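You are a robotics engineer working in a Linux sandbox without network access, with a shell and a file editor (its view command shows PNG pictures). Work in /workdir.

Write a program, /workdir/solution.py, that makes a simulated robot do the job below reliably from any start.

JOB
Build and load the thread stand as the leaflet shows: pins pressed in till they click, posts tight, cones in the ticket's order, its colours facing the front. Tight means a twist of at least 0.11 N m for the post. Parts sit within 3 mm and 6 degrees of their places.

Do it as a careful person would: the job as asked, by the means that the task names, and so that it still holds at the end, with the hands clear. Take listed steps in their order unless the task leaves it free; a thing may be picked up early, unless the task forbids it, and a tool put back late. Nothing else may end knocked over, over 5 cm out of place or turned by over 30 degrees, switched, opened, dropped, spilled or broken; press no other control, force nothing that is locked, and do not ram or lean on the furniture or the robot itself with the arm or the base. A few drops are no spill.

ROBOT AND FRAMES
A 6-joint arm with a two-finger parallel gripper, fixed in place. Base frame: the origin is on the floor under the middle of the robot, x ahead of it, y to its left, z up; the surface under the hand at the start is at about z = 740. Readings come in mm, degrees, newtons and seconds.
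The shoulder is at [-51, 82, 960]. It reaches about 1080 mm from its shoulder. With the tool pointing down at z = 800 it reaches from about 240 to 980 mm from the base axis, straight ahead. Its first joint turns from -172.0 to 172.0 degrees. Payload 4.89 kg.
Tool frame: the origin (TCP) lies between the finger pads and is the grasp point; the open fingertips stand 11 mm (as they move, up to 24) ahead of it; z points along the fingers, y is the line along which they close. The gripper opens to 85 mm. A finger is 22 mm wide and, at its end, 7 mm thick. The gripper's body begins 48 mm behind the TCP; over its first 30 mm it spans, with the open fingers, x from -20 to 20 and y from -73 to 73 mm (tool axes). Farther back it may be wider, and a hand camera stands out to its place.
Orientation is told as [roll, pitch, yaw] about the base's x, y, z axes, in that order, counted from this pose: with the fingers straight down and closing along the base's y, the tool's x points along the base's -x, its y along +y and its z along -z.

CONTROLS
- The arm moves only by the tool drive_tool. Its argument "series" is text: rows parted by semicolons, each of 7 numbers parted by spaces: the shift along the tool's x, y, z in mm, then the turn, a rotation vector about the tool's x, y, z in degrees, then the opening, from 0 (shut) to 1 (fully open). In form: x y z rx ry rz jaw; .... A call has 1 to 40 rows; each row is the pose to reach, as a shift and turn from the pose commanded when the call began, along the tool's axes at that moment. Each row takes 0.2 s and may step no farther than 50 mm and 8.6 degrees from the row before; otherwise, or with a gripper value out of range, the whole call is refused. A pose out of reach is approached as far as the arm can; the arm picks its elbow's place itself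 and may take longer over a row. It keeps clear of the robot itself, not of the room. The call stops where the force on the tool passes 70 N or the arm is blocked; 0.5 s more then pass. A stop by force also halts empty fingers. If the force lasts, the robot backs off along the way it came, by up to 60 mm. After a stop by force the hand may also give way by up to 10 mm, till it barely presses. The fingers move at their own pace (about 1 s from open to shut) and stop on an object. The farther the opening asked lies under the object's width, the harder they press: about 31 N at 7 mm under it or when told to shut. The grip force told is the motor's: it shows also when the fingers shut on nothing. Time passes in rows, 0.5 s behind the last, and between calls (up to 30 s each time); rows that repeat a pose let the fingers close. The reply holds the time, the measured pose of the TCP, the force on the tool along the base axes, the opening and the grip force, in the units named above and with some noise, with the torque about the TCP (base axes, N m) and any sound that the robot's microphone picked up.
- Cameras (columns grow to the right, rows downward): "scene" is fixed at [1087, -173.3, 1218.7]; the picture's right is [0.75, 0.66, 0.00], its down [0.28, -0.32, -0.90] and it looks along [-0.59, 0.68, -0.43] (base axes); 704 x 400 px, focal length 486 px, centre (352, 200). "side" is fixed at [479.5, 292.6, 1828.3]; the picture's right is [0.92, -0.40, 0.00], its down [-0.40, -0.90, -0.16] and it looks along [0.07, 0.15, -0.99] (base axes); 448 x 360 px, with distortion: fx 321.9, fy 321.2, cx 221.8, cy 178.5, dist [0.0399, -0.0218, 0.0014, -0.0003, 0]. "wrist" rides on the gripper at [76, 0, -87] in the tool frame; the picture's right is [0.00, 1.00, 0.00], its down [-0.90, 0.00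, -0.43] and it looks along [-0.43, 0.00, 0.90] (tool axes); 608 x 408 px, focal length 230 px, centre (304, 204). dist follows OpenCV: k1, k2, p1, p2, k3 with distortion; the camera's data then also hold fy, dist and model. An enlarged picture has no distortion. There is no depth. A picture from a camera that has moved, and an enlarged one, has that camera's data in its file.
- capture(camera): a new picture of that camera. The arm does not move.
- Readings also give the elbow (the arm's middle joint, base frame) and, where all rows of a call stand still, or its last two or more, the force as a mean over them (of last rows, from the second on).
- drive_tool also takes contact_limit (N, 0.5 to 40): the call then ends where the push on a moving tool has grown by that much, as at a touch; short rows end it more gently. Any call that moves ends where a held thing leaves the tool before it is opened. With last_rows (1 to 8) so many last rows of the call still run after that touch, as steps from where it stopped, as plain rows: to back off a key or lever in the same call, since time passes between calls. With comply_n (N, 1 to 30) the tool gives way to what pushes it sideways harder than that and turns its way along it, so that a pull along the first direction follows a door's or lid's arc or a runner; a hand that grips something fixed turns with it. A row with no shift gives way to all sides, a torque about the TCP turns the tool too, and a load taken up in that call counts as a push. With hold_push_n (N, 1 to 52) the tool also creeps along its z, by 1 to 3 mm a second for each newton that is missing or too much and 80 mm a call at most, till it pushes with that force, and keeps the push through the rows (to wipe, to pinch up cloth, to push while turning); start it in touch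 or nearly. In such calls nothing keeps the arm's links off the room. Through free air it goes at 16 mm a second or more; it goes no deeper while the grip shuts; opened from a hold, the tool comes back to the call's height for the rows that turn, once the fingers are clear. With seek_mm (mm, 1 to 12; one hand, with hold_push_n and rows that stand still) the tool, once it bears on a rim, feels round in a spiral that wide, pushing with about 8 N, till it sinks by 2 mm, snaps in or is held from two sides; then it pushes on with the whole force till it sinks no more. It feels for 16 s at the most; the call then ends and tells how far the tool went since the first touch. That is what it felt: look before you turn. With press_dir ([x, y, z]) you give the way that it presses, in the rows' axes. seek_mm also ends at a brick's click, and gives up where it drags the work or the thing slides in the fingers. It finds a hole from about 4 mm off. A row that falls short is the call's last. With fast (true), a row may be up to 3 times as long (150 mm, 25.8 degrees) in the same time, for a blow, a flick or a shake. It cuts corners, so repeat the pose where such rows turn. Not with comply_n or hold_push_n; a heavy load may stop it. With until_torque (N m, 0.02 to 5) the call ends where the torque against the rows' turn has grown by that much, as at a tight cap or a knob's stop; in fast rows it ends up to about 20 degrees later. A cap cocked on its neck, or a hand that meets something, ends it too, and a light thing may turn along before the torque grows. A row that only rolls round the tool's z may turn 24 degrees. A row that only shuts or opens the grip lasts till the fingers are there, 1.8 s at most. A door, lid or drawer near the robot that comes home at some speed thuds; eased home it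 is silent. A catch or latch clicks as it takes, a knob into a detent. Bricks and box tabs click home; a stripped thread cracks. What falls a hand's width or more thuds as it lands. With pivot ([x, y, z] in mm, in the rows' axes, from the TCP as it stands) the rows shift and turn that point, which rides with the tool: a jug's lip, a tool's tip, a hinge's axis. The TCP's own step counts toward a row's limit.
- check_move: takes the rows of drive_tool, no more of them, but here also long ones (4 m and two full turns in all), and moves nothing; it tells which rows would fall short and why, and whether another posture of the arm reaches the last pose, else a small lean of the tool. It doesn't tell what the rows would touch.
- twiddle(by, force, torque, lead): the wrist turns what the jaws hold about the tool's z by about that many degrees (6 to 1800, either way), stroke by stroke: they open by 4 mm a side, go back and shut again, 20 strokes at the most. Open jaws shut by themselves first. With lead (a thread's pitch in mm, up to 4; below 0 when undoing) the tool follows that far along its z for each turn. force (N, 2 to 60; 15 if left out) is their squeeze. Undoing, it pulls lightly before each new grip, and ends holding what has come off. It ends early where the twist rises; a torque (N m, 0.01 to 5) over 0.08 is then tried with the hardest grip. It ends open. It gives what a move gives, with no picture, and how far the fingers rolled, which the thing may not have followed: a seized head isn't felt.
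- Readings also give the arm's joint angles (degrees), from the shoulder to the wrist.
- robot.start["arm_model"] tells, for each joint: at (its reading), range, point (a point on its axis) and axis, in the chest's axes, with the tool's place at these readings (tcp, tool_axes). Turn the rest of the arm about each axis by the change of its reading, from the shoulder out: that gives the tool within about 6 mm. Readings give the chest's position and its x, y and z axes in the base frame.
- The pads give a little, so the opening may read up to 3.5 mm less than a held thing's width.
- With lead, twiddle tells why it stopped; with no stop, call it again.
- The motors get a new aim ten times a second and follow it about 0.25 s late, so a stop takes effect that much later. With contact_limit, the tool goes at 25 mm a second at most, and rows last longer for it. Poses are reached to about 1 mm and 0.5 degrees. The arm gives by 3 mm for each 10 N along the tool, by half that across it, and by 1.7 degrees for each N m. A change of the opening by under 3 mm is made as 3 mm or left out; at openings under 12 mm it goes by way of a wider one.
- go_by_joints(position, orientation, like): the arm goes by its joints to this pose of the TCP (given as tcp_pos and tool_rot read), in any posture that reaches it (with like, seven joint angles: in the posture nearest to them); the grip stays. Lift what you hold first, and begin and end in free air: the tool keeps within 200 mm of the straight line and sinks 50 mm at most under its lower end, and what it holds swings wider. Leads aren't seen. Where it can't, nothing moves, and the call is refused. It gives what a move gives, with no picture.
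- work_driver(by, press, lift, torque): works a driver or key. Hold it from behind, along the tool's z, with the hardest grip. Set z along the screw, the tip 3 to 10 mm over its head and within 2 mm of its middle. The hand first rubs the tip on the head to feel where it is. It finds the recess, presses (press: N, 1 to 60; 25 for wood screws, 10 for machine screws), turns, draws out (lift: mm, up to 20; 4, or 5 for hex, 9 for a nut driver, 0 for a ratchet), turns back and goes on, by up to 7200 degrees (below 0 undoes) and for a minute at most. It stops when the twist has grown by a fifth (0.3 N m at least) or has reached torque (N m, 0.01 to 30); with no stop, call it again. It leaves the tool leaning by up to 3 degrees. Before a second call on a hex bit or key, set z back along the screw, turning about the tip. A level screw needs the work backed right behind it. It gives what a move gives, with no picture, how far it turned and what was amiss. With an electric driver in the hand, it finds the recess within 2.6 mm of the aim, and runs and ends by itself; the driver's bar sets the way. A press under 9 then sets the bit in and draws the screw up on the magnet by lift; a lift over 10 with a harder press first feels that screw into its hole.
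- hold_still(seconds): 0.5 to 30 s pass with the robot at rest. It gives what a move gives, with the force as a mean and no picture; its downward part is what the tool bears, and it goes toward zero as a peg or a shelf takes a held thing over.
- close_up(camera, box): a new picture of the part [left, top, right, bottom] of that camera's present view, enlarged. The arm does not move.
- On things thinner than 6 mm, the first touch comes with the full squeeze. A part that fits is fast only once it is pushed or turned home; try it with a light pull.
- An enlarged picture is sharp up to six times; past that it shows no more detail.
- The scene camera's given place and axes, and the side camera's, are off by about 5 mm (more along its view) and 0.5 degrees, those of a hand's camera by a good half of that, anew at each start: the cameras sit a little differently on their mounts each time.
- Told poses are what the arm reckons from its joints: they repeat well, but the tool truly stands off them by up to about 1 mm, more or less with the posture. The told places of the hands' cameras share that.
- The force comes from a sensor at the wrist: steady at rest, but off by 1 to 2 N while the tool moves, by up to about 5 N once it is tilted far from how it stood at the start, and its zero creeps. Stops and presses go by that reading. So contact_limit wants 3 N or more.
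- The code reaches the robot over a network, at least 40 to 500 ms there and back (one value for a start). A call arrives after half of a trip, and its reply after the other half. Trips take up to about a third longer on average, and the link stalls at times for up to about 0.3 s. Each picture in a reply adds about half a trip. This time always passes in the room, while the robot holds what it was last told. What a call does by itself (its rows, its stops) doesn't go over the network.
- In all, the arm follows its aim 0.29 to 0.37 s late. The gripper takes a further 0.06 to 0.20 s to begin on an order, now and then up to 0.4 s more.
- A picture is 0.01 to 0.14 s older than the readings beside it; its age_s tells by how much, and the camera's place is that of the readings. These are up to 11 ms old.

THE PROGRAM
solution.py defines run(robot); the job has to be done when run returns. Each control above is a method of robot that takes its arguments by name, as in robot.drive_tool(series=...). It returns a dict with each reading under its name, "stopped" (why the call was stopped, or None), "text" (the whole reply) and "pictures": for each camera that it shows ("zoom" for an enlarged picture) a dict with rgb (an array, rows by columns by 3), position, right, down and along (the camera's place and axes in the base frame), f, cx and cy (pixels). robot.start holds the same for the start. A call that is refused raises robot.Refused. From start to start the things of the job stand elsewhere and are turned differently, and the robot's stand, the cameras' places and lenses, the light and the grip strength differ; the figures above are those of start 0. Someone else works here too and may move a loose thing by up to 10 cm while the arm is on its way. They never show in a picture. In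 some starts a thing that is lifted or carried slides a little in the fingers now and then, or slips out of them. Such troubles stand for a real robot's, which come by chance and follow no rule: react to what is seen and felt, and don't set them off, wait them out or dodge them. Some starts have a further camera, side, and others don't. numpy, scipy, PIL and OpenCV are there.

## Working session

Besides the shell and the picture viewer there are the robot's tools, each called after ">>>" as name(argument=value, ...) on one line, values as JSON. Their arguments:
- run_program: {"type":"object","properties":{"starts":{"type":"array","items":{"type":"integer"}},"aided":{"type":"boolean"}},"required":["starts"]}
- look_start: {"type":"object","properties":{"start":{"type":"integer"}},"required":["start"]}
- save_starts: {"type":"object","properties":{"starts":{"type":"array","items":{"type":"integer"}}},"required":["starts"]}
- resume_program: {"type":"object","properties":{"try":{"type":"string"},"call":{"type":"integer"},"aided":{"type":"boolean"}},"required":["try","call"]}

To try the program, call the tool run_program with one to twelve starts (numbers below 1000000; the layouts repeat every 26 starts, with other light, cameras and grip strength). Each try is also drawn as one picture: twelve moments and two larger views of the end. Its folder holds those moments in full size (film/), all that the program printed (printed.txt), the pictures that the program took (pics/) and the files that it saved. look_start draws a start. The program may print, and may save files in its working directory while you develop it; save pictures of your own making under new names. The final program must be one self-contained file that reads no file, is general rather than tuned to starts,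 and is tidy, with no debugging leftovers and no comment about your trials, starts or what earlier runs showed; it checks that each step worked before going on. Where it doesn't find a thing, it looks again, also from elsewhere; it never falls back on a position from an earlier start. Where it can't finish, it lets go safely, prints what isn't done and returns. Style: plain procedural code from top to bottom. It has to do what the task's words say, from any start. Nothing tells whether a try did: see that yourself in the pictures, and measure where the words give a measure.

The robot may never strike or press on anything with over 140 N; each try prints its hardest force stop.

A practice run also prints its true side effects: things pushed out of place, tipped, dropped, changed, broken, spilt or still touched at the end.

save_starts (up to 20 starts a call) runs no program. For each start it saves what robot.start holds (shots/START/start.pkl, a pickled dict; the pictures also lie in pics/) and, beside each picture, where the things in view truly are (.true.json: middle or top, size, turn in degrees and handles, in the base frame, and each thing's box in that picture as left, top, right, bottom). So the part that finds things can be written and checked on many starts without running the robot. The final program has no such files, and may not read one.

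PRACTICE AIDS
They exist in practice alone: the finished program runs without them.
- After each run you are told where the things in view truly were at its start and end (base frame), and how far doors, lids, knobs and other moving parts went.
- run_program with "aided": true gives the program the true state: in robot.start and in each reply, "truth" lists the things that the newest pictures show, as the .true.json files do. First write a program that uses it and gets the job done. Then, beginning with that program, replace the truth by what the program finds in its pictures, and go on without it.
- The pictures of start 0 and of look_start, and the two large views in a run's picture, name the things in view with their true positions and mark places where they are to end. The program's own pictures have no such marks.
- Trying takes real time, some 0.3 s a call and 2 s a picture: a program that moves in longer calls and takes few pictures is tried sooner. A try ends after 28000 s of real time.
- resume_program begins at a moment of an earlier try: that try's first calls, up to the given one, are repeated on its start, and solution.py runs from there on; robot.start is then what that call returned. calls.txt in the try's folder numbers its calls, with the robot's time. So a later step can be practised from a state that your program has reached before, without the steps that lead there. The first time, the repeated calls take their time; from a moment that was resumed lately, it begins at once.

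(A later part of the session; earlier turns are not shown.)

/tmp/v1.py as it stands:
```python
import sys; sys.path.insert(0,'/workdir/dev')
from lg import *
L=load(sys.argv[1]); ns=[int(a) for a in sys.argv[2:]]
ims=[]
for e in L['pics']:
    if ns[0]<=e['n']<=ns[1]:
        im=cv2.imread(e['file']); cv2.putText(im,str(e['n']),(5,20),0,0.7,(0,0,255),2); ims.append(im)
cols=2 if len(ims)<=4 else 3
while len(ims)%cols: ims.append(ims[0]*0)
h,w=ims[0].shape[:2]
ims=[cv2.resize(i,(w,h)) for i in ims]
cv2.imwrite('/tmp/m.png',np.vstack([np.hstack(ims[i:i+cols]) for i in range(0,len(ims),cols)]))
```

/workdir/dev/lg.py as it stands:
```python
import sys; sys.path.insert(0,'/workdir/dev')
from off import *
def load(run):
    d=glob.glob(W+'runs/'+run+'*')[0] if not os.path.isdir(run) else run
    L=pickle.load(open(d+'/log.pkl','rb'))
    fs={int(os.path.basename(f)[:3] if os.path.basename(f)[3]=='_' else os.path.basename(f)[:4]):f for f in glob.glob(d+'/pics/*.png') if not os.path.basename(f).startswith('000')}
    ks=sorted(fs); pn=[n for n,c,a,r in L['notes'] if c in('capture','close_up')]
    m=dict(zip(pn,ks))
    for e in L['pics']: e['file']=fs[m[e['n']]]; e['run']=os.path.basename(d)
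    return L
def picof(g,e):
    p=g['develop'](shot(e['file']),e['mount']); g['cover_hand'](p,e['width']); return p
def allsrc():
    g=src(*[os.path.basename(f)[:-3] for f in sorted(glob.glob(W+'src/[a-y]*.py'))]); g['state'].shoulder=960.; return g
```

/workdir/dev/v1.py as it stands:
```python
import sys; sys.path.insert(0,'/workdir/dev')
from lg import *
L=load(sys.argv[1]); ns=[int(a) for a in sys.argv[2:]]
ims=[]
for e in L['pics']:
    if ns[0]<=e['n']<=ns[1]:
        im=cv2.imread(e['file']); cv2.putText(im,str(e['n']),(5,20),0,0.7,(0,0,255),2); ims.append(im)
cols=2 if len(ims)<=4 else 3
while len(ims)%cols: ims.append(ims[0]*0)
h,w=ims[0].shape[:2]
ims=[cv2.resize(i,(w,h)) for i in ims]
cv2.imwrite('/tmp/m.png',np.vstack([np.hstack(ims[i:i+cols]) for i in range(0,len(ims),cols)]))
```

>>> run_program(starts=[56,57,58,59,60,61], aided=true)

```text
start 56: the program ran to its end; ended at 1823 s after 756 calls; force stops 0; side effects: none; picture: runs/022_start56/film.png
truly, at the start (base frame, mm): cone seat middle [308.0, 589.0, 751.0], turned 105.0 degrees; embroidery cone middle [782.0, 149.0, 783.0], turned 56.0 degrees; cone seat middle [442.0, 907.0, 751.0], turned 57.0 degrees; embroidery cone middle [876.0, 393.0, 783.0], turned -26.0 degrees; cone seat middle [324.0, 847.0, 751.0], turned 72.0 degrees; embroidery cone middle [687.0, 217.0, 783.0], turned 25.0 degrees; cone seat middle [425.0, 496.0, 751.0], turned -112.0 degrees; embroidery cone middle [939.0, 342.0, 783.0], turned -72.0 degrees; guide rail middle [718.0, 578.0, 746.0], turned -38.0 degrees; colour ticket middle [514.0, 354.0, 772.0], turned -53.0 degrees; spool pin middle [362.0, 748.0, 788.0], turned -47.0 degrees; spool pin middle [396.0, 712.0, 788.0],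 turned -47.0 degrees; spool pin middle [430.0, 675.0, 788.0], turned -47.0 degrees; spool pin middle [464.0, 638.0, 788.0], turned -47.0 degrees; post middle [417.0, 778.0, 826.0], turned -47.0 degrees; post middle [498.0, 690.0, 826.0], turned -47.0 degrees
truly, at the end (base frame, mm): cone seat middle [607.0, 510.0, 771.0], turned 120.0 degrees; embroidery cone middle [563.0, 554.0, 808.0], turned -4.0 degrees; cone seat middle [695.0, 423.0, 771.0], turned 42.0 degrees; embroidery cone middle [608.0, 510.0, 808.0], turned 64.0 degrees; cone seat middle [652.0, 467.0, 771.0], turned 72.0 degrees; embroidery cone middle [651.0, 466.0, 808.0], turned -5.0 degrees; cone seat middle [564.0, 554.0, 771.0], turned -82.0 degrees; embroidery cone middle [694.0, 423.0, 808.0], turned -162.0 degrees; guide rail middle [630.0, 488.0, 916.0], turned 135.0 degrees; colour ticket middle [597.0, 457.0, 784.0], turned -45.0 degrees; spool pin middle [564.0, 554.0, 783.0], turned -75.0 degrees; spool pin middle [607.0, 510.0, 783.0], turned -112.0 degrees; spool pin middle [651.0, 466.0, 783.0], turned 31.0 degrees; spool pin middle [695.0, 422.0, 783.0], turned -120.0 degrees; post middle [525.0, 593.0, 843.0], turned 79.0 degrees; post middle [734.0, 383.0, 843.0], turned -38.0 degrees
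Trying again: the pin slipped out of the fingers
Trying again: the pin slipped out of the fingers
Trying again: the post slipped out of the fingers
Trying again: the post slipped out of the fingers
Trying again: the cone is not where it was seen
Trying again: the rail slipped out of the fingers
Trying again: the ticket slipped out of the fingers
Done.

start 57: the program ran to its end; ended at 1752 s after 621 calls; force stops 0; side effects: none; picture: runs/022_start57/film.png
truly, at the start (base frame, mm): cone seat middle [181.0, 588.0, 751.0], turned 87.0 degrees; embroidery cone middle [616.0, 102.0, 783.0], turned -63.0 degrees; cone seat middle [446.0, 791.0, 751.0], turned -121.0 degrees; embroidery cone middle [790.0, 233.0, 783.0], turned 155.0 degrees; cone seat middle [543.0, 623.0, 751.0], turned -151.0 degrees; embroidery cone middle [722.0, 187.0, 783.0], turned -33.0 degrees; cone seat middle [237.0, 481.0, 751.0], turned -58.0 degrees; embroidery cone middle [895.0, 202.0, 783.0], turned -66.0 degrees; guide rail middle [735.0, 439.0, 746.0], turned 137.0 degrees; colour ticket middle [576.0, 198.0, 772.0], turned -45.0 degrees; spool pin middle [306.0, 695.0, 788.0], turned -45.0 degrees; spool pin middle [341.0, 659.0, 788.0], turned -45.0 degrees; spool pin middle [376.0, 624.0, 788.0], turned -45.0 degrees; spool pin middle [412.0, 588.0, 788.0], turned -45.0 degrees; post middle [359.0, 726.0, 826.0], turned -45.0 degrees; post middle [443.0, 641.0, 826.0], turned -45.0 degrees
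truly, at the end (base frame, mm): cone seat middle [572.0, 404.0, 771.0], turned 87.0 degrees; embroidery cone middle [528.0, 447.0, 808.0], turned -123.0 degrees; cone seat middle [659.0, 316.0, 771.0], turned -91.0 degrees; embroidery cone middle [572.0, 404.0, 808.0], turned 110.0 degrees; cone seat middle [616.0, 360.0, 771.0], turned -135.0 degrees; embroidery cone middle [616.0, 360.0, 808.0], turned -77.0 degrees; cone seat middle [528.0, 448.0, 771.0], turned -27.0 degrees; embroidery cone middle [660.0, 316.0, 808.0], turned -6.0 degrees; guide rail middle [594.0, 382.0, 916.0], turned -45.0 degrees; colour ticket middle [587.0, 240.0, 746.0], turned -45.0 degrees; spool pin middle [528.0, 448.0, 783.0], turned -75.0 degrees; spool pin middle [572.0, 404.0, 783.0], turned -120.0 degrees; spool pin middle [616.0, 360.0, 783.0], turned -127.0 degrees; spool pin middle [659.0, 316.0, 783.0], turned -105.0 degrees; post middle [489.0, 486.0, 843.0], turned -37.0 degrees; post middle [698.0, 277.0, 843.0], turned -42.0 degrees
Trying again: the pin slipped out of the fingers
Trying again: the post slipped out of the fingers
Trying again: the ticket slipped out of the fingers
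Trying again: the fingers did not close on the ticket
Trying again: the fingers did not close on the ticket
Not done: ticket (the ticket that fell was not found).

start 58: the program ran to its end; ended at 1324 s after 446 calls; force stops 0; side effects: none; picture: runs/022_start58/film.png
truly, at the start (base frame, mm): cone seat middle [225.0, 572.0, 751.0], turned 79.0 degrees; embroidery cone middle [731.0, -22.0, 783.0], turned -51.0 degrees; cone seat middle [481.0, 312.0, 751.0], turned -177.0 degrees; embroidery cone middle [828.0, 205.0, 783.0], turned 21.0 degrees; cone seat middle [287.0, 488.0, 751.0], turned 78.0 degrees; embroidery cone middle [712.0, 96.0, 783.0], turned 106.0 degrees; cone seat middle [386.0, 417.0, 751.0], turned -162.0 degrees; embroidery cone middle [916.0, 155.0, 783.0], turned -83.0 degrees; guide rail middle [750.0, 388.0, 746.0], turned -41.0 degrees; colour ticket middle [563.0, 250.0, 772.0], turned -48.0 degrees; spool pin middle [367.0, 648.0, 788.0], turned -57.0 degrees; spool pin middle [394.0, 606.0, 788.0], turned -57.0 degrees; spool pin middle [421.0, 564.0, 788.0], turned -57.0 degrees; spool pin middle [449.0, 522.0, 788.0], turned -57.0 degrees; post middle [425.0, 668.0, 826.0], turned -57.0 degrees; post middle [491.0, 567.0, 826.0], turned -57.0 degrees
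truly, at the end (base frame, mm): cone seat middle [696.0, 280.0, 771.0], turned 109.0 degrees; embroidery cone middle [565.0, 413.0, 808.0], turned -112.0 degrees; cone seat middle [564.0, 413.0, 771.0], turned 153.0 degrees; embroidery cone middle [608.0, 368.0, 808.0], turned 66.0 degrees; cone seat middle [651.0, 324.0, 771.0], turned 78.0 degrees; embroidery cone middle [652.0, 324.0, 808.0], turned 151.0 degrees; cone seat middle [608.0, 368.0, 771.0], turned -162.0 degrees; embroidery cone middle [696.0, 280.0, 808.0], turned -23.0 degrees; guide rail middle [630.0, 347.0, 916.0], turned 135.0 degrees; colour ticket middle [598.0, 315.0, 784.0], turned -45.0 degrees; spool pin middle [564.0, 412.0, 783.0], turned -91.0 degrees; spool pin middle [607.0, 368.0, 783.0], turned -121.0 degrees; spool pin middle [651.0, 325.0, 783.0], turned 29.0 degrees; spool pin middle [695.0, 281.0, 783.0], turned -105.0 degrees; post middle [525.0, 451.0, 843.0], turned -71.0 degrees; post middle [734.0, 242.0, 843.0], turned -99.0 degrees
Trying again: the post slipped out of the fingers
Trying again: the post slipped out of the fingers
Trying again: the ticket slipped out of the fingers
Done.

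start 59: the program ran to its end; ended at 210 s after 98 calls; force stops 0; side effects: none; picture: runs/022_start59/film.png
truly, at the start (base frame, mm): cone seat middle [200.0, 440.0, 751.0], turned 50.0 degrees; embroidery cone middle [825.0, -58.0, 783.0], turned -50.0 degrees; cone seat middle [518.0, 198.0, 751.0], turned -143.0 degrees; embroidery cone middle [851.0, 177.0, 783.0], turned 22.0 degrees; cone seat middle [375.0, 303.0, 751.0], turned 13.0 degrees; embroidery cone middle [669.0, 37.0, 783.0], turned 51.0 degrees; cone seat middle [450.0, 250.0, 751.0], turned 27.0 degrees; embroidery cone middle [769.0, 40.0, 783.0], turned -21.0 degrees; guide rail middle [695.0, 327.0, 746.0], turned -47.0 degrees; colour ticket middle [574.0, 95.0, 772.0], turned -51.0 degrees; spool pin middle [388.0, 598.0, 788.0], turned -72.0 degrees; spool pin middle [404.0, 550.0, 788.0], turned -72.0 degrees; spool pin middle [419.0, 502.0, 788.0], turned -72.0 degrees; spool pin middle [434.0, 455.0, 788.0], turned -72.0 degrees; post middle [450.0, 602.0, 826.0], turned -72.0 degrees; post middle [487.0, 487.0, 826.0], turned -72.0 degrees
truly, at the end (base frame, mm): cone seat middle [200.0, 440.0, 751.0], turned 50.0 degrees; embroidery cone middle [825.0, -58.0, 783.0], turned -50.0 degrees; cone seat middle [518.0, 198.0, 751.0], turned -143.0 degrees; embroidery cone middle [851.0, 177.0, 783.0], turned 22.0 degrees; cone seat middle [375.0, 303.0, 751.0], turned 13.0 degrees; embroidery cone middle [669.0, 37.0, 783.0], turned 51.0 degrees; cone seat middle [450.0, 250.0, 751.0], turned 27.0 degrees; embroidery cone middle [769.0, 40.0, 783.0], turned -21.0 degrees; guide rail middle [695.0, 327.0, 746.0], turned -47.0 degrees; colour ticket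 middle [574.0, 95.0, 772.0], turned -51.0 degrees; spool pin middle [388.0, 598.0, 788.0], turned -72.0 degrees; spool pin middle [404.0, 550.0, 788.0], turned -72.0 degrees; spool pin middle [419.0, 502.0, 788.0], turned -72.0 degrees; spool pin middle [609.0, 99.0, 746.0], turned 49.0 degrees; post middle [450.0, 602.0, 826.0], turned -72.0 degrees; post middle [487.0, 487.0, 826.0], turned -72.0 degrees
Trying again: the pin slipped out of the fingers
Not done: pins, posts, seats, cones, rail, ticket (the fallen pin lies where the fingers cannot get at it).

start 60: the program ran to its end; ended at 1228 s after 481 calls; force stops 0; side effects: none; picture: runs/022_start60/film.png
truly, at the start (base frame, mm): cone seat middle [413.0, 601.0, 751.0], turned -37.0 degrees; embroidery cone middle [683.0, 197.0, 783.0], turned -31.0 degrees; cone seat middle [429.0, 449.0, 751.0], turned -17.0 degrees; embroidery cone middle [835.0, 345.0, 783.0], turned -47.0 degrees; cone seat middle [283.0, 732.0, 751.0], turned -80.0 degrees; embroidery cone middle [766.0, 286.0, 783.0], turned -34.0 degrees; cone seat middle [296.0, 574.0, 751.0], turned -48.0 degrees; embroidery cone middle [903.0, 234.0, 783.0], turned -158.0 degrees; guide rail middle [774.0, 527.0, 746.0], turned 132.0 degrees; colour ticket middle [601.0, 294.0, 772.0], turned -46.0 degrees; spool pin middle [399.0, 831.0, 788.0], turned -73.0 degrees; spool pin middle [414.0, 783.0, 788.0], turned -73.0 degrees; spool pin middle [429.0, 736.0, 788.0], turned -73.0 degrees; spool pin middle [444.0, 688.0, 788.0], turned -73.0 degrees; post middle [461.0, 835.0, 826.0], turned -73.0 degrees; post middle [497.0, 720.0, 826.0], turned -73.0 degrees
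truly, at the end (base frame, mm): cone seat middle [652.0, 466.0, 771.0], turned -37.0 degrees; embroidery cone middle [564.0, 553.0, 808.0], turned -91.0 degrees; cone seat middle [563.0, 553.0, 771.0], turned -33.0 degrees; embroidery cone middle [608.0, 509.0, 808.0], turned -3.0 degrees; cone seat middle [695.0, 422.0, 771.0], turned -50.0 degrees; embroidery cone middle [651.0, 465.0, 808.0], turned 11.0 degrees; cone seat middle [607.0, 510.0, 771.0], turned -48.0 degrees; embroidery cone middle [695.0, 421.0, 808.0], turned -83.0 degrees; guide rail middle [629.0, 488.0, 916.0], turned 135.0 degrees; colour ticket middle [569.0, 426.0, 741.0], turned -46.0 degrees; spool pin middle [563.0, 553.0, 783.0], turned -55.0 degrees; spool pin middle [607.0, 510.0, 783.0], turned -120.0 degrees; spool pin middle [651.0, 466.0, 783.0], turned -134.0 degrees; spool pin middle [695.0, 422.0, 783.0], turned -105.0 degrees; post middle [525.0, 592.0, 843.0], turned -74.0 degrees; post middle [734.0, 383.0, 843.0], turned -144.0 degrees
Trying again: the pin slipped out of the fingers
Trying again: the post slipped out of the fingers
Trying again: the ticket slipped out of the fingers
Not done: ticket (the fallen ticket lies where the fingers cannot get at it).

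start 61: the program ran to its end; ended at 1932 s after 854 calls; force stops 0; side effects: none; picture: runs/022_start61/film.png
truly, at the start (base frame, mm): cone seat middle [213.0, 622.0, 751.0], turned -162.0 degrees; embroidery cone middle [690.0, 48.0, 783.0], turned -35.0 degrees; cone seat middle [512.0, 694.0, 751.0], turned 55.0 degrees; embroidery cone middle [895.0, 247.0, 783.0], turned -16.0 degrees; cone seat middle [466.0, 337.0, 751.0], turned 91.0 degrees; embroidery cone middle [586.0, 103.0, 783.0], turned -55.0 degrees; cone seat middle [471.0, 232.0, 751.0], turned 144.0 degrees; embroidery cone middle [833.0, 117.0, 783.0], turned -33.0 degrees; guide rail middle [762.0, 422.0, 746.0], turned -51.0 degrees; colour ticket middle [575.0, 234.0, 772.0], turned -23.0 degrees; spool pin middle [349.0, 585.0, 788.0], turned -33.0 degrees; spool pin middle [391.0, 558.0, 788.0], turned -33.0 degrees; spool pin middle [433.0, 531.0, 788.0], turned -33.0 degrees; spool pin middle [475.0, 504.0, 788.0], turned -33.0 degrees; post middle [394.0, 628.0, 826.0], turned -33.0 degrees; post middle [495.0, 563.0, 826.0], turned -33.0 degrees
truly, at the end (base frame, mm): cone seat middle [651.0, 324.0, 771.0], turned -177.0 degrees; embroidery cone middle [563.0, 413.0, 808.0], turned -95.0 degrees; cone seat middle [695.0, 280.0, 771.0], turned 11.0 degrees; embroidery cone middle [608.0, 368.0, 808.0], turned -61.0 degrees; cone seat middle [607.0, 368.0, 771.0], turned 91.0 degrees; embroidery cone middle [652.0, 324.0, 808.0], turned -25.0 degrees; cone seat middle [563.0, 412.0, 771.0], turned 114.0 degrees; embroidery cone middle [696.0, 279.0, 808.0], turned 27.0 degrees; guide rail middle [629.0, 347.0, 916.0], turned -45.0 degrees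; colour ticket middle [568.0, 289.0, 745.0], turned -41.0 degrees; spool pin middle [607.0, 368.0, 783.0], turned -76.0 degrees; spool pin middle [695.0, 280.0, 783.0], turned 45.0 degrees; spool pin middle [651.0, 324.0, 783.0], turned 32.0 degrees; spool pin middle [564.0, 412.0, 783.0], turned 1.0 degrees; post middle [734.0, 241.0, 843.0], turned -29.0 degrees; post middle [525.0, 451.0, 843.0], turned -26.0 degrees
Trying again: the rail slipped out of the fingers
Trying again: the ticket slipped out of the fingers
Trying again: the fingers did not close on the ticket
Trying again: the fingers did not close on the ticket
Trying again: the fingers did not close on the ticket
Trying again: the fingers did not close on the ticket
Trying again: the fingers did not close on the ticket
Trying again: the fingers did not close on the ticket
Trying again: the fingers did not close on the ticket
Trying again: the fingers did not close on the ticket
Trying again: the fingers did not close on the ticket
Trying again: the fingers did not close on the ticket
Trying again: the fingers did not close on the ticket
Not done: ticket (the ticket could not be put in its place).
```

```bash
cd /workdir && for s in 57 60 61; do echo == $s; awk '/===== ticket/{f=1} f' runs/022_start$s/dbg.txt | cut -c1-220 | head -40; done; echo == 59; cut -c1-220 runs/022_start59/dbg.txt | tail -12
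```

```text
== 57
[393] ===== ticket 0.0
[396] grasp ticket 18.0 (np.float64(134.95298262782663), 0)
[399] locate ticket 0.74 [-0.38, 0.88] e[-1.1, 0.6, 0.0]t0/0
[402] width 2.0 36.1 [-0.3, 0.5, 1.3]
[405] FORCED DROP ticket [529.2, 285.3, 852.3]
[405] TROUBLE the ticket slipped out of the fingers
[410] base 0.6 0.61 [-0.17, -0.16, 0.07]
[419] found ticket 0.36e[-116.8, 216.9, 14.4]t90/79 0.22e[10.7, 162.3, 125.6]t35/79 0.21e[-30.2, 203.3, 125.3]t145/79
[427] found ticket 0.30e[-106.8, 207.1, 14.3]t90/79 0.30e[-105.2, 205.5, 14.5]t90/79 0.29e[-94.3, 194.6, 14.0]t90/79
[435] found ticket 0.22e[56.0, 134.7, 52.4]t120/79 0.17e[70.4, 157.2, 33.0]t58/79 0.11e[39.2, 159.2, 38.7]t138/79
[443] found ticket 0.25e[57.4, 23.7, -11.9]t120/79 0.08e[108.8, 102.1, 51.9]t75/79 0.01e[78.6, 44.2, -27.9]t72/79
[451] found ticket 0.45e[238.4, 228.6, 22.6]t4/79 0.44e[210.8, 255.9, 22.3]t4/79 0.19e[190.7, 265.3, 9.7]t124/79
[459] found ticket 0.65e[261.6, 222.3, 23.1]t147/79 0.62e[261.2, 222.4, 24.0]t33/79 0.48e[209.9, 273.8, 24.0]t145/79
[459] rescue ticket 32.69 [0.54, 748.92] swing 20.13 52.62 60 [11.95, 0.0, 33.69]
[463] width 48.4 0.6 [-0.7, -0.4, 2.4]
[465] TROUBLE the fingers did not close on the ticket
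[470] base 0.62 0.61 [-0.33, 0.47, 0.01]
[479] found ticket 0.61e[257.7, 227.9, 23.6]t148/79 0.46e[218.5, 248.1, 26.3]t172/79 0.32e[260.3, 229.2, -11.0]t137/79
[487] found ticket 0.48e[211.1, 256.6, 24.0]t3/79 0.46e[242.9, 228.9, 23.7]t5/79 0.33e[213.9, 268.3, 30.8]t104/79
[487] rescue ticket 3.45 [-0.05, 746.09] swing 1.79 2.94 60 [-11.35, -0.0, 53.25]
[491] width 48.4 0.0 [0.2, 0.9, 1.5]
[493] TROUBLE the fingers did not close on the ticket
[498] base 0.59 0.6 [-0.02, -0.33, -0.09]
[507] found ticket 0.60e[258.0, 228.4, 22.6]t148/79 0.37e[257.4, 233.4, -16.5]t41/79 0.32e[202.1, 271.3, 29.8]t140/79
[515] found ticket 0.38e[234.4, 249.4, 28.3]t32/79 0.31e[228.2, 235.3, 33.3]t111/79 0.21e[248.7, 239.2, -9.4]t128/79
[523] found ticket 0.54e[200.0, 262.6, 23.0]t14/79 0.38e[194.7, 278.7, 13.0]t13/79 0.38e[236.2, 253.7, -12.7]t138/79
[531] found ticket 0.45e[230.7, 237.7, 22.1]t177/79 0.45e[231.2, 237.2, 21.8]t178/79 0.43e[209.4, 259.0, 22.0]t177/79
[539] found ticket 0.52e[248.3, 216.1, 24.1]t171/79 0.45e[250.8, 219.4, 14.3]t169/79 0.41e[228.5, 236.9, 22.4]t171/79
[547] found ticket 0.44e[233.9, 234.4, 22.5]t3/79 0.37e[227.9, 232.4, 37.7]t130/79 0.25e[236.6, 219.7, 12.3]t116/79
[555] found ticket 0.56e[8.4, 454.6, 22.7]t15/79 0.47e[96.5, 368.7, 29.2]t90/79 0.40e[86.9, 378.8, 30.0]t88/79
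[563] found ticket 0.44e[26.1, 451.2, 2.3]t161/79 0.39e[13.9, 463.0, 7.3]t159/79 0.29e[2.4, 445.5, 4.7]t108/79
[571] found ticket 0.18e[526.5, -23.6, 70.6]t73/79 -0.04e[518.3, -166.1, 90.2]t77/79 -0.05e[521.7, -161.1, 64.9]t24/79
[579] found ticket 0.19e[72.3, 166.5, 13.0]t123/79 0.16e[65.6, 130.9, 75.0]t64/79 0.14e[57.6, 158.7, 18.5]t50/79
[587] found ticket 0.10e[115.9, 81.8, 67.6]t57/79 -0.02e[-95.3, -275.9, -4.9]t90/79 -0.02e[-118.5, -280.3, -5.0]t90/79
[595] found ticket 0.12e[-45.9, 249.3, 80.7]t104/79 0.09e[-42.6, 246.2, 65.4]t65/79 -0.02e[-378.1, 22.1, -5.0]t90/79
[603] found ticket -0.02e[29.3, -423.1, -5.0]t90/79 -0.02e[44.9, -416.8, -5.0]t90/79 -0.02e[55.6, -403.5, -4.9]t90/79
[611] found ticket -0.02e[-413.1, 370.3, -0.5]t90/79 -0.02e[-423.6, 351.4, 14.3]t90/79 -0.15e[-134.8, 702.8, 74.9]t56/79
[619] found ticket -0.01e[-546.0, 228.2, -4.9]t90/79 -0.02e[-586.7, 231.4, -5.0]t90/79 -0.02e[-581.8, 236.4, -3.2]t91/79
[619] FAILED the ticket that fell was not found
== 60
[424] ===== ticket 0.0
[427] grasp ticket 18.02 (np.float64(133.56477469026333), 0)
[430] locate ticket 0.76 [-0.78, 1.49] e[-0.3, 0.5, 0.0]t0/0
[433] width 1.9 33.3 [0.8, -1.1, 1.5]
[437] base 0.5 0.44 [-0.41, -1.1, -0.52]
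[439] FORCED DROP ticket [576.0, 433.7, 851.9]
[441] TROUBLE the ticket slipped out of the fingers
[446] base 0.57 0.58 [0.24, -0.45, -0.14]
[455] found ticket -0.01e[214.6, 175.0, 90.1]t61/90 -0.02e[-158.3, -123.2, 3.0]t87/90 -0.02e[-169.7, -121.1, 7.7]t98/90
[463] found ticket 0.18e[124.7, 83.5, 29.3]t100/90 0.16e[121.3, 95.0, 13.5]t102/90 0.12e[116.8, 77.5, 19.6]t53/90
[471] found ticket 0.50e[272.2, 191.7, 25.2]t11/90 0.48e[281.6, 202.1, 27.9]t37/90 0.48e[281.6, 202.2, 27.9]t37/90
[479] found ticket 0.49e[304.9, 183.9, 30.4]t142/90 0.47e[316.7, 159.0, 26.5]t169/90 0.46e[304.8, 162.3, 35.5]t145/90
[479] FAILED the fallen ticket lies where the fingers cannot get at it
== 61
[362] ===== ticket 0.0
[365] grasp ticket 18.24 (np.float64(-23.51182807879966), 0)
[368] locate ticket 0.73 [-1.11, 0.79] e[-0.2, 0.2, 0.0]t0/0
[371] width 2.0 31.2 [1.1, -0.7, 0.2]
[375] base 0.54 0.52 [-0.45, -0.27, -0.34]
[377] FORCED DROP ticket [576.0, 293.9, 851.4]
[379] TROUBLE the ticket slipped out of the fingers
[384] base 0.52 0.52 [-0.3, -0.43, -0.14]
[393] found ticket 0.22e[-21.3, 161.2, 126.6]t20/83 0.09e[-17.8, 153.9, 136.6]t106/83 0.09e[180.3, -68.6, 71.8]t75/83
[401] found ticket 0.14e[87.4, 98.0, 24.3]t106/83 0.14e[94.6, 106.0, 34.5]t52/83 0.13e[90.2, 125.2, 11.8]t113/83
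[409] found ticket 0.44e[205.1, 245.1, 5.8]t55/83 0.41e[275.3, 188.3, 21.7]t175/83 0.35e[300.4, 165.6, 32.3]t140/83
[417] found ticket 0.42e[204.5, 241.6, 14.0]t162/83 0.41e[192.3, 264.2, 21.9]t150/83 0.33e[190.6, 249.2, 26.9]t151/83
[426] found ticket 0.38e[-2.0, -2.5, 14.3]t82/83 0.29e[-14.1, -13.1, 27.6]t84/83 0.09e[166.4, 0.2, 81.5]t117/83
[434] found ticket 0.09e[46.0, 34.4, 24.6]t135/83 0.05e[20.9, 19.1, 88.3]t97/83 0.03e[54.0, 46.0, 48.2]t101/83
[442] found ticket -0.02e[-379.7, -58.0, -4.0]t90/83 -0.02e[-360.0, -56.2, 1.1]t89/83 -0.02e[-349.9, -63.0, -2.8]t93/83
[450] found ticket 0.44e[362.8, 132.7, 19.4]t18/83 0.44e[366.2, 135.2, 19.9]t35/83 0.40e[309.9, 155.6, 30.7]t53/83
[458] found ticket 0.49e[356.7, 126.2, 20.0]t3/83 0.44e[333.4, 144.7, 19.8]t1/83 0.42e[335.2, 142.2, 20.3]t177/83
[458] rescue ticket 2.72 [-0.04, 741.07] swing 20.05 17.68 60 [-1.43, -0.0, 51.6]
[463] width 48.5 0.1 [0.7, 0.0, 0.2]
[465] TROUBLE the fingers did not close on the ticket
[471] base 0.49 0.5 [-0.04, -0.56, -0.17]
[480] found ticket 0.62e[365.3, 134.7, 22.0]t145/83 0.45e[283.6, 197.2, 21.2]t145/83 0.43e[345.6, 127.1, 32.1]t125/83
[488] found ticket 0.63e[365.2, 134.8, 22.2]t35/83 0.43e[318.4, 170.7, 21.7]t36/83 0.38e[337.3, 131.8, 27.5]t92/83
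[488] rescue ticket 35.42 [0.58, 747.64] swing 20.0 55.42 60 [-20.14, 0.0, 37.73]
[493] width 48.5 0.0 [0.1, -0.7, 0.7]
[495] TROUBLE the fingers did not close on the ticket
[501] base 0.5 0.5 [-0.51, -0.4, -0.07]
[510] found ticket 0.55e[197.7, 246.9, 22.0]t170/83 0.45e[284.3, 180.5, 22.1]t164/83 0.44e[346.6, 140.6, 23.7]t176/83
[518] found ticket 0.51e[189.7, 258.0, 20.5]t1/83 0.49e[188.7, 256.3, 24.0]t178/83 0.45e[194.7, 265.3, 19.3]t23/83
[518] rescue ticket 1.31 [0.0, 741.49] swing 1.3 0.16 60 [0.1, 0.0, 52.8]
[522] width 48.5 0.1 [0.6, -0.5, 1.3]
[524] TROUBLE the fingers did not close on the ticket
[529] base 0.5 0.51 [-0.16, -0.49, -0.07]
[538] found ticket 0.54e[195.1, 250.8, 26.6]t164/83 0.50e[278.8, 191.0, 23.9]t177/83 0.49e[287.8, 199.1, 23.8]t32/83
[546] found ticket 0.56e[228.5, 223.4, 23.3]t169/83 0.45e[233.5, 237.7, 20.0]t154/83 0.45e[195.0, 265.8, 23.7]t150/83
[546] rescue ticket 10.82 [-0.15, 744.7] swing 20.89 11.08 60 [-2.58, 0.0, 52.63]
[550] width 48.5 0.1 [1.3, -0.6, -0.3]
[552] TROUBLE the fingers did not close on the ticket
[557] base 0.53 0.53 [0.23, -0.08, -0.54]
[566] found ticket 0.57e[368.7, 139.6, 23.8]t149/83 0.55e[304.6, 186.5, 24.8]t147/83 0.50e[313.0, 165.1, 23.4]t176/83
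== 59
[44] locate pin 0.98 [0.19, 0.18] e[0.6, -0.3, 0.5]t0/0
[47] width 12.0 39.4 [0.2, 0.2, 0.4]
[48] place pin 10.0 -17.87
[50] FORCED DROP pin [696.2, 210.1, 868.3]
[50] TROUBLE the pin slipped out of the fingers
[55] base 0.9 0.9 [-0.14, 0.05, 0.02]
[64] found pin 0.19e[0.7, -1.4, 5.6]t105/90 0.19e[0.8, -0.5, 2.7]t97/90 0.18e[2.0, -2.6, 6.6]t73/90
[72] found pin 0.31e[185.2, -101.4, -42.0]t90/0 0.31e[185.6, -102.0, -42.0]t90/0 0.03e[173.8, -96.1, 52.6]t163/0
[80] found pin 0.00e[104.4, -91.2, 18.1]t6/90 0.00e[46.1, -14.0, 17.9]t5/90 -0.02e[35.3, -6.3, 0.0]t90/90
[88] found pin 0.71e[0.7, -0.3, 0.3]t91/90 0.71e[1.2, -0.7, 0.6]t92/90 0.67e[1.1, -0.6, 1.0]t87/90
[96] found pin 0.81e[1.0, -0.4, 0.3]t90/90 0.80e[0.9, -0.4, 0.4]t90/90 0.74e[0.9, -0.4, 0.2]t90/90
[96] FAILED the fallen pin lies where the fingers cannot get at it
```

```bash
cd /workdir && python3 dev/v1.py 022_start57 407 419 && cp /tmp/m.png /tmp/m57.png; python3 dev/v1.py 022_start60 443 455 && cp /tmp/m.png /tmp/m60.png; python3 dev/v1.py 022_start61 381 393 && cp /tmp/m.png /tmp/m61.png; python3 dev/v1.py 022_start59 89 96 && cp /tmp/m.png /tmp/m59.png
```

```text
(no output)
```

View /tmp/m57.png

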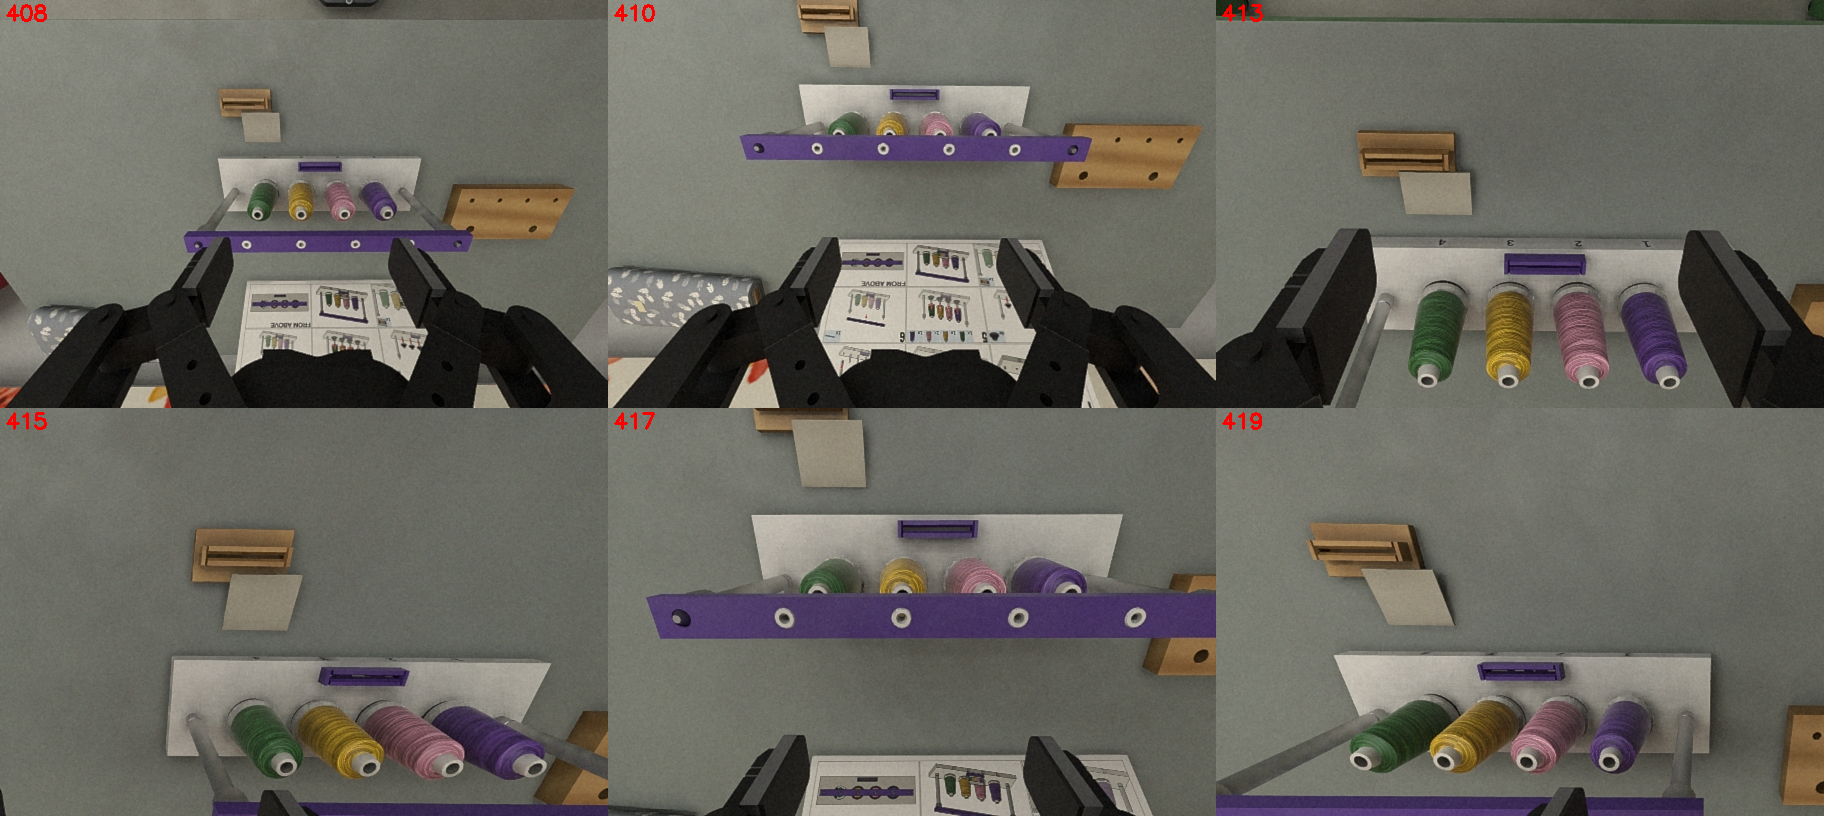

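View /tmp/m60.png

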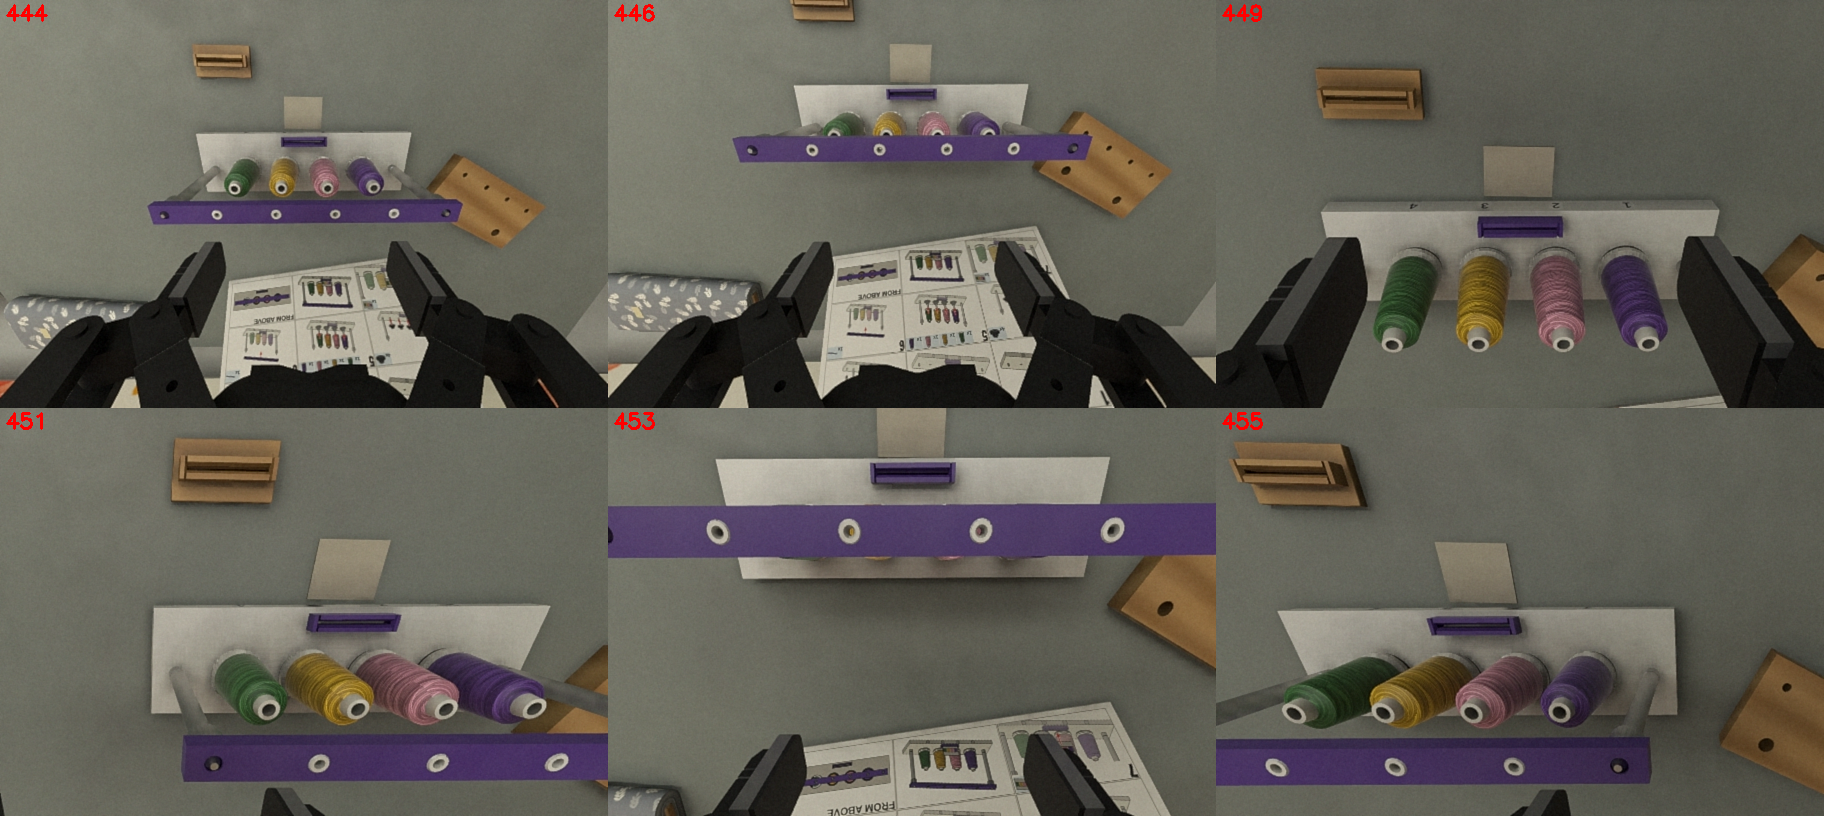

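```bash
cd /workdir && python3 dev/fin.py ticket '022_*' 419 455 393 && cat dev/lg.py
```

```text
22.57:419 search 3.8s there -- 0.41 [-4, 7, 19] t85/79
22.60:455 search 3.2s there -- 0.04 [202, 179, 86] t36/90
22.61:393 search 3.2s there -- 0.40 [104, -62, 34] t44/83
true 0 [] false 3 [0.41, 0.4, 0.04]
import sys; sys.path.insert(0,'/workdir/dev')
from off import *
def load(run):
    d=glob.glob(W+'runs/'+run+'*')[0] if not os.path.isdir(run) else run
    L=pickle.load(open(d+'/log.pkl','rb'))
    fs={int(os.path.basename(f)[:3] if os.path.basename(f)[3]=='_' else os.path.basename(f)[:4]):f for f in glob.glob(d+'/pics/*.png') if not os.path.basename(f).startswith('000')}
    ks=sorted(fs); pn=[n for n,c,a,r in L['notes'] if c in('capture','close_up')]
    m=dict(zip(pn,ks))
    for e in L['pics']: e['file']=fs[m[e['n']]]; e['run']=os.path.basename(d)
    return L
def picof(g,e):
    p=g['develop'](shot(e['file']),e['mount']); g['cover_hand'](p,e['width']); return p
def allsrc():
    g=src(*[os.path.basename(f)[:-3] for f in sorted(glob.glob(W+'src/[a-y]*.py'))]); g['state'].shoulder=960.; return g
```

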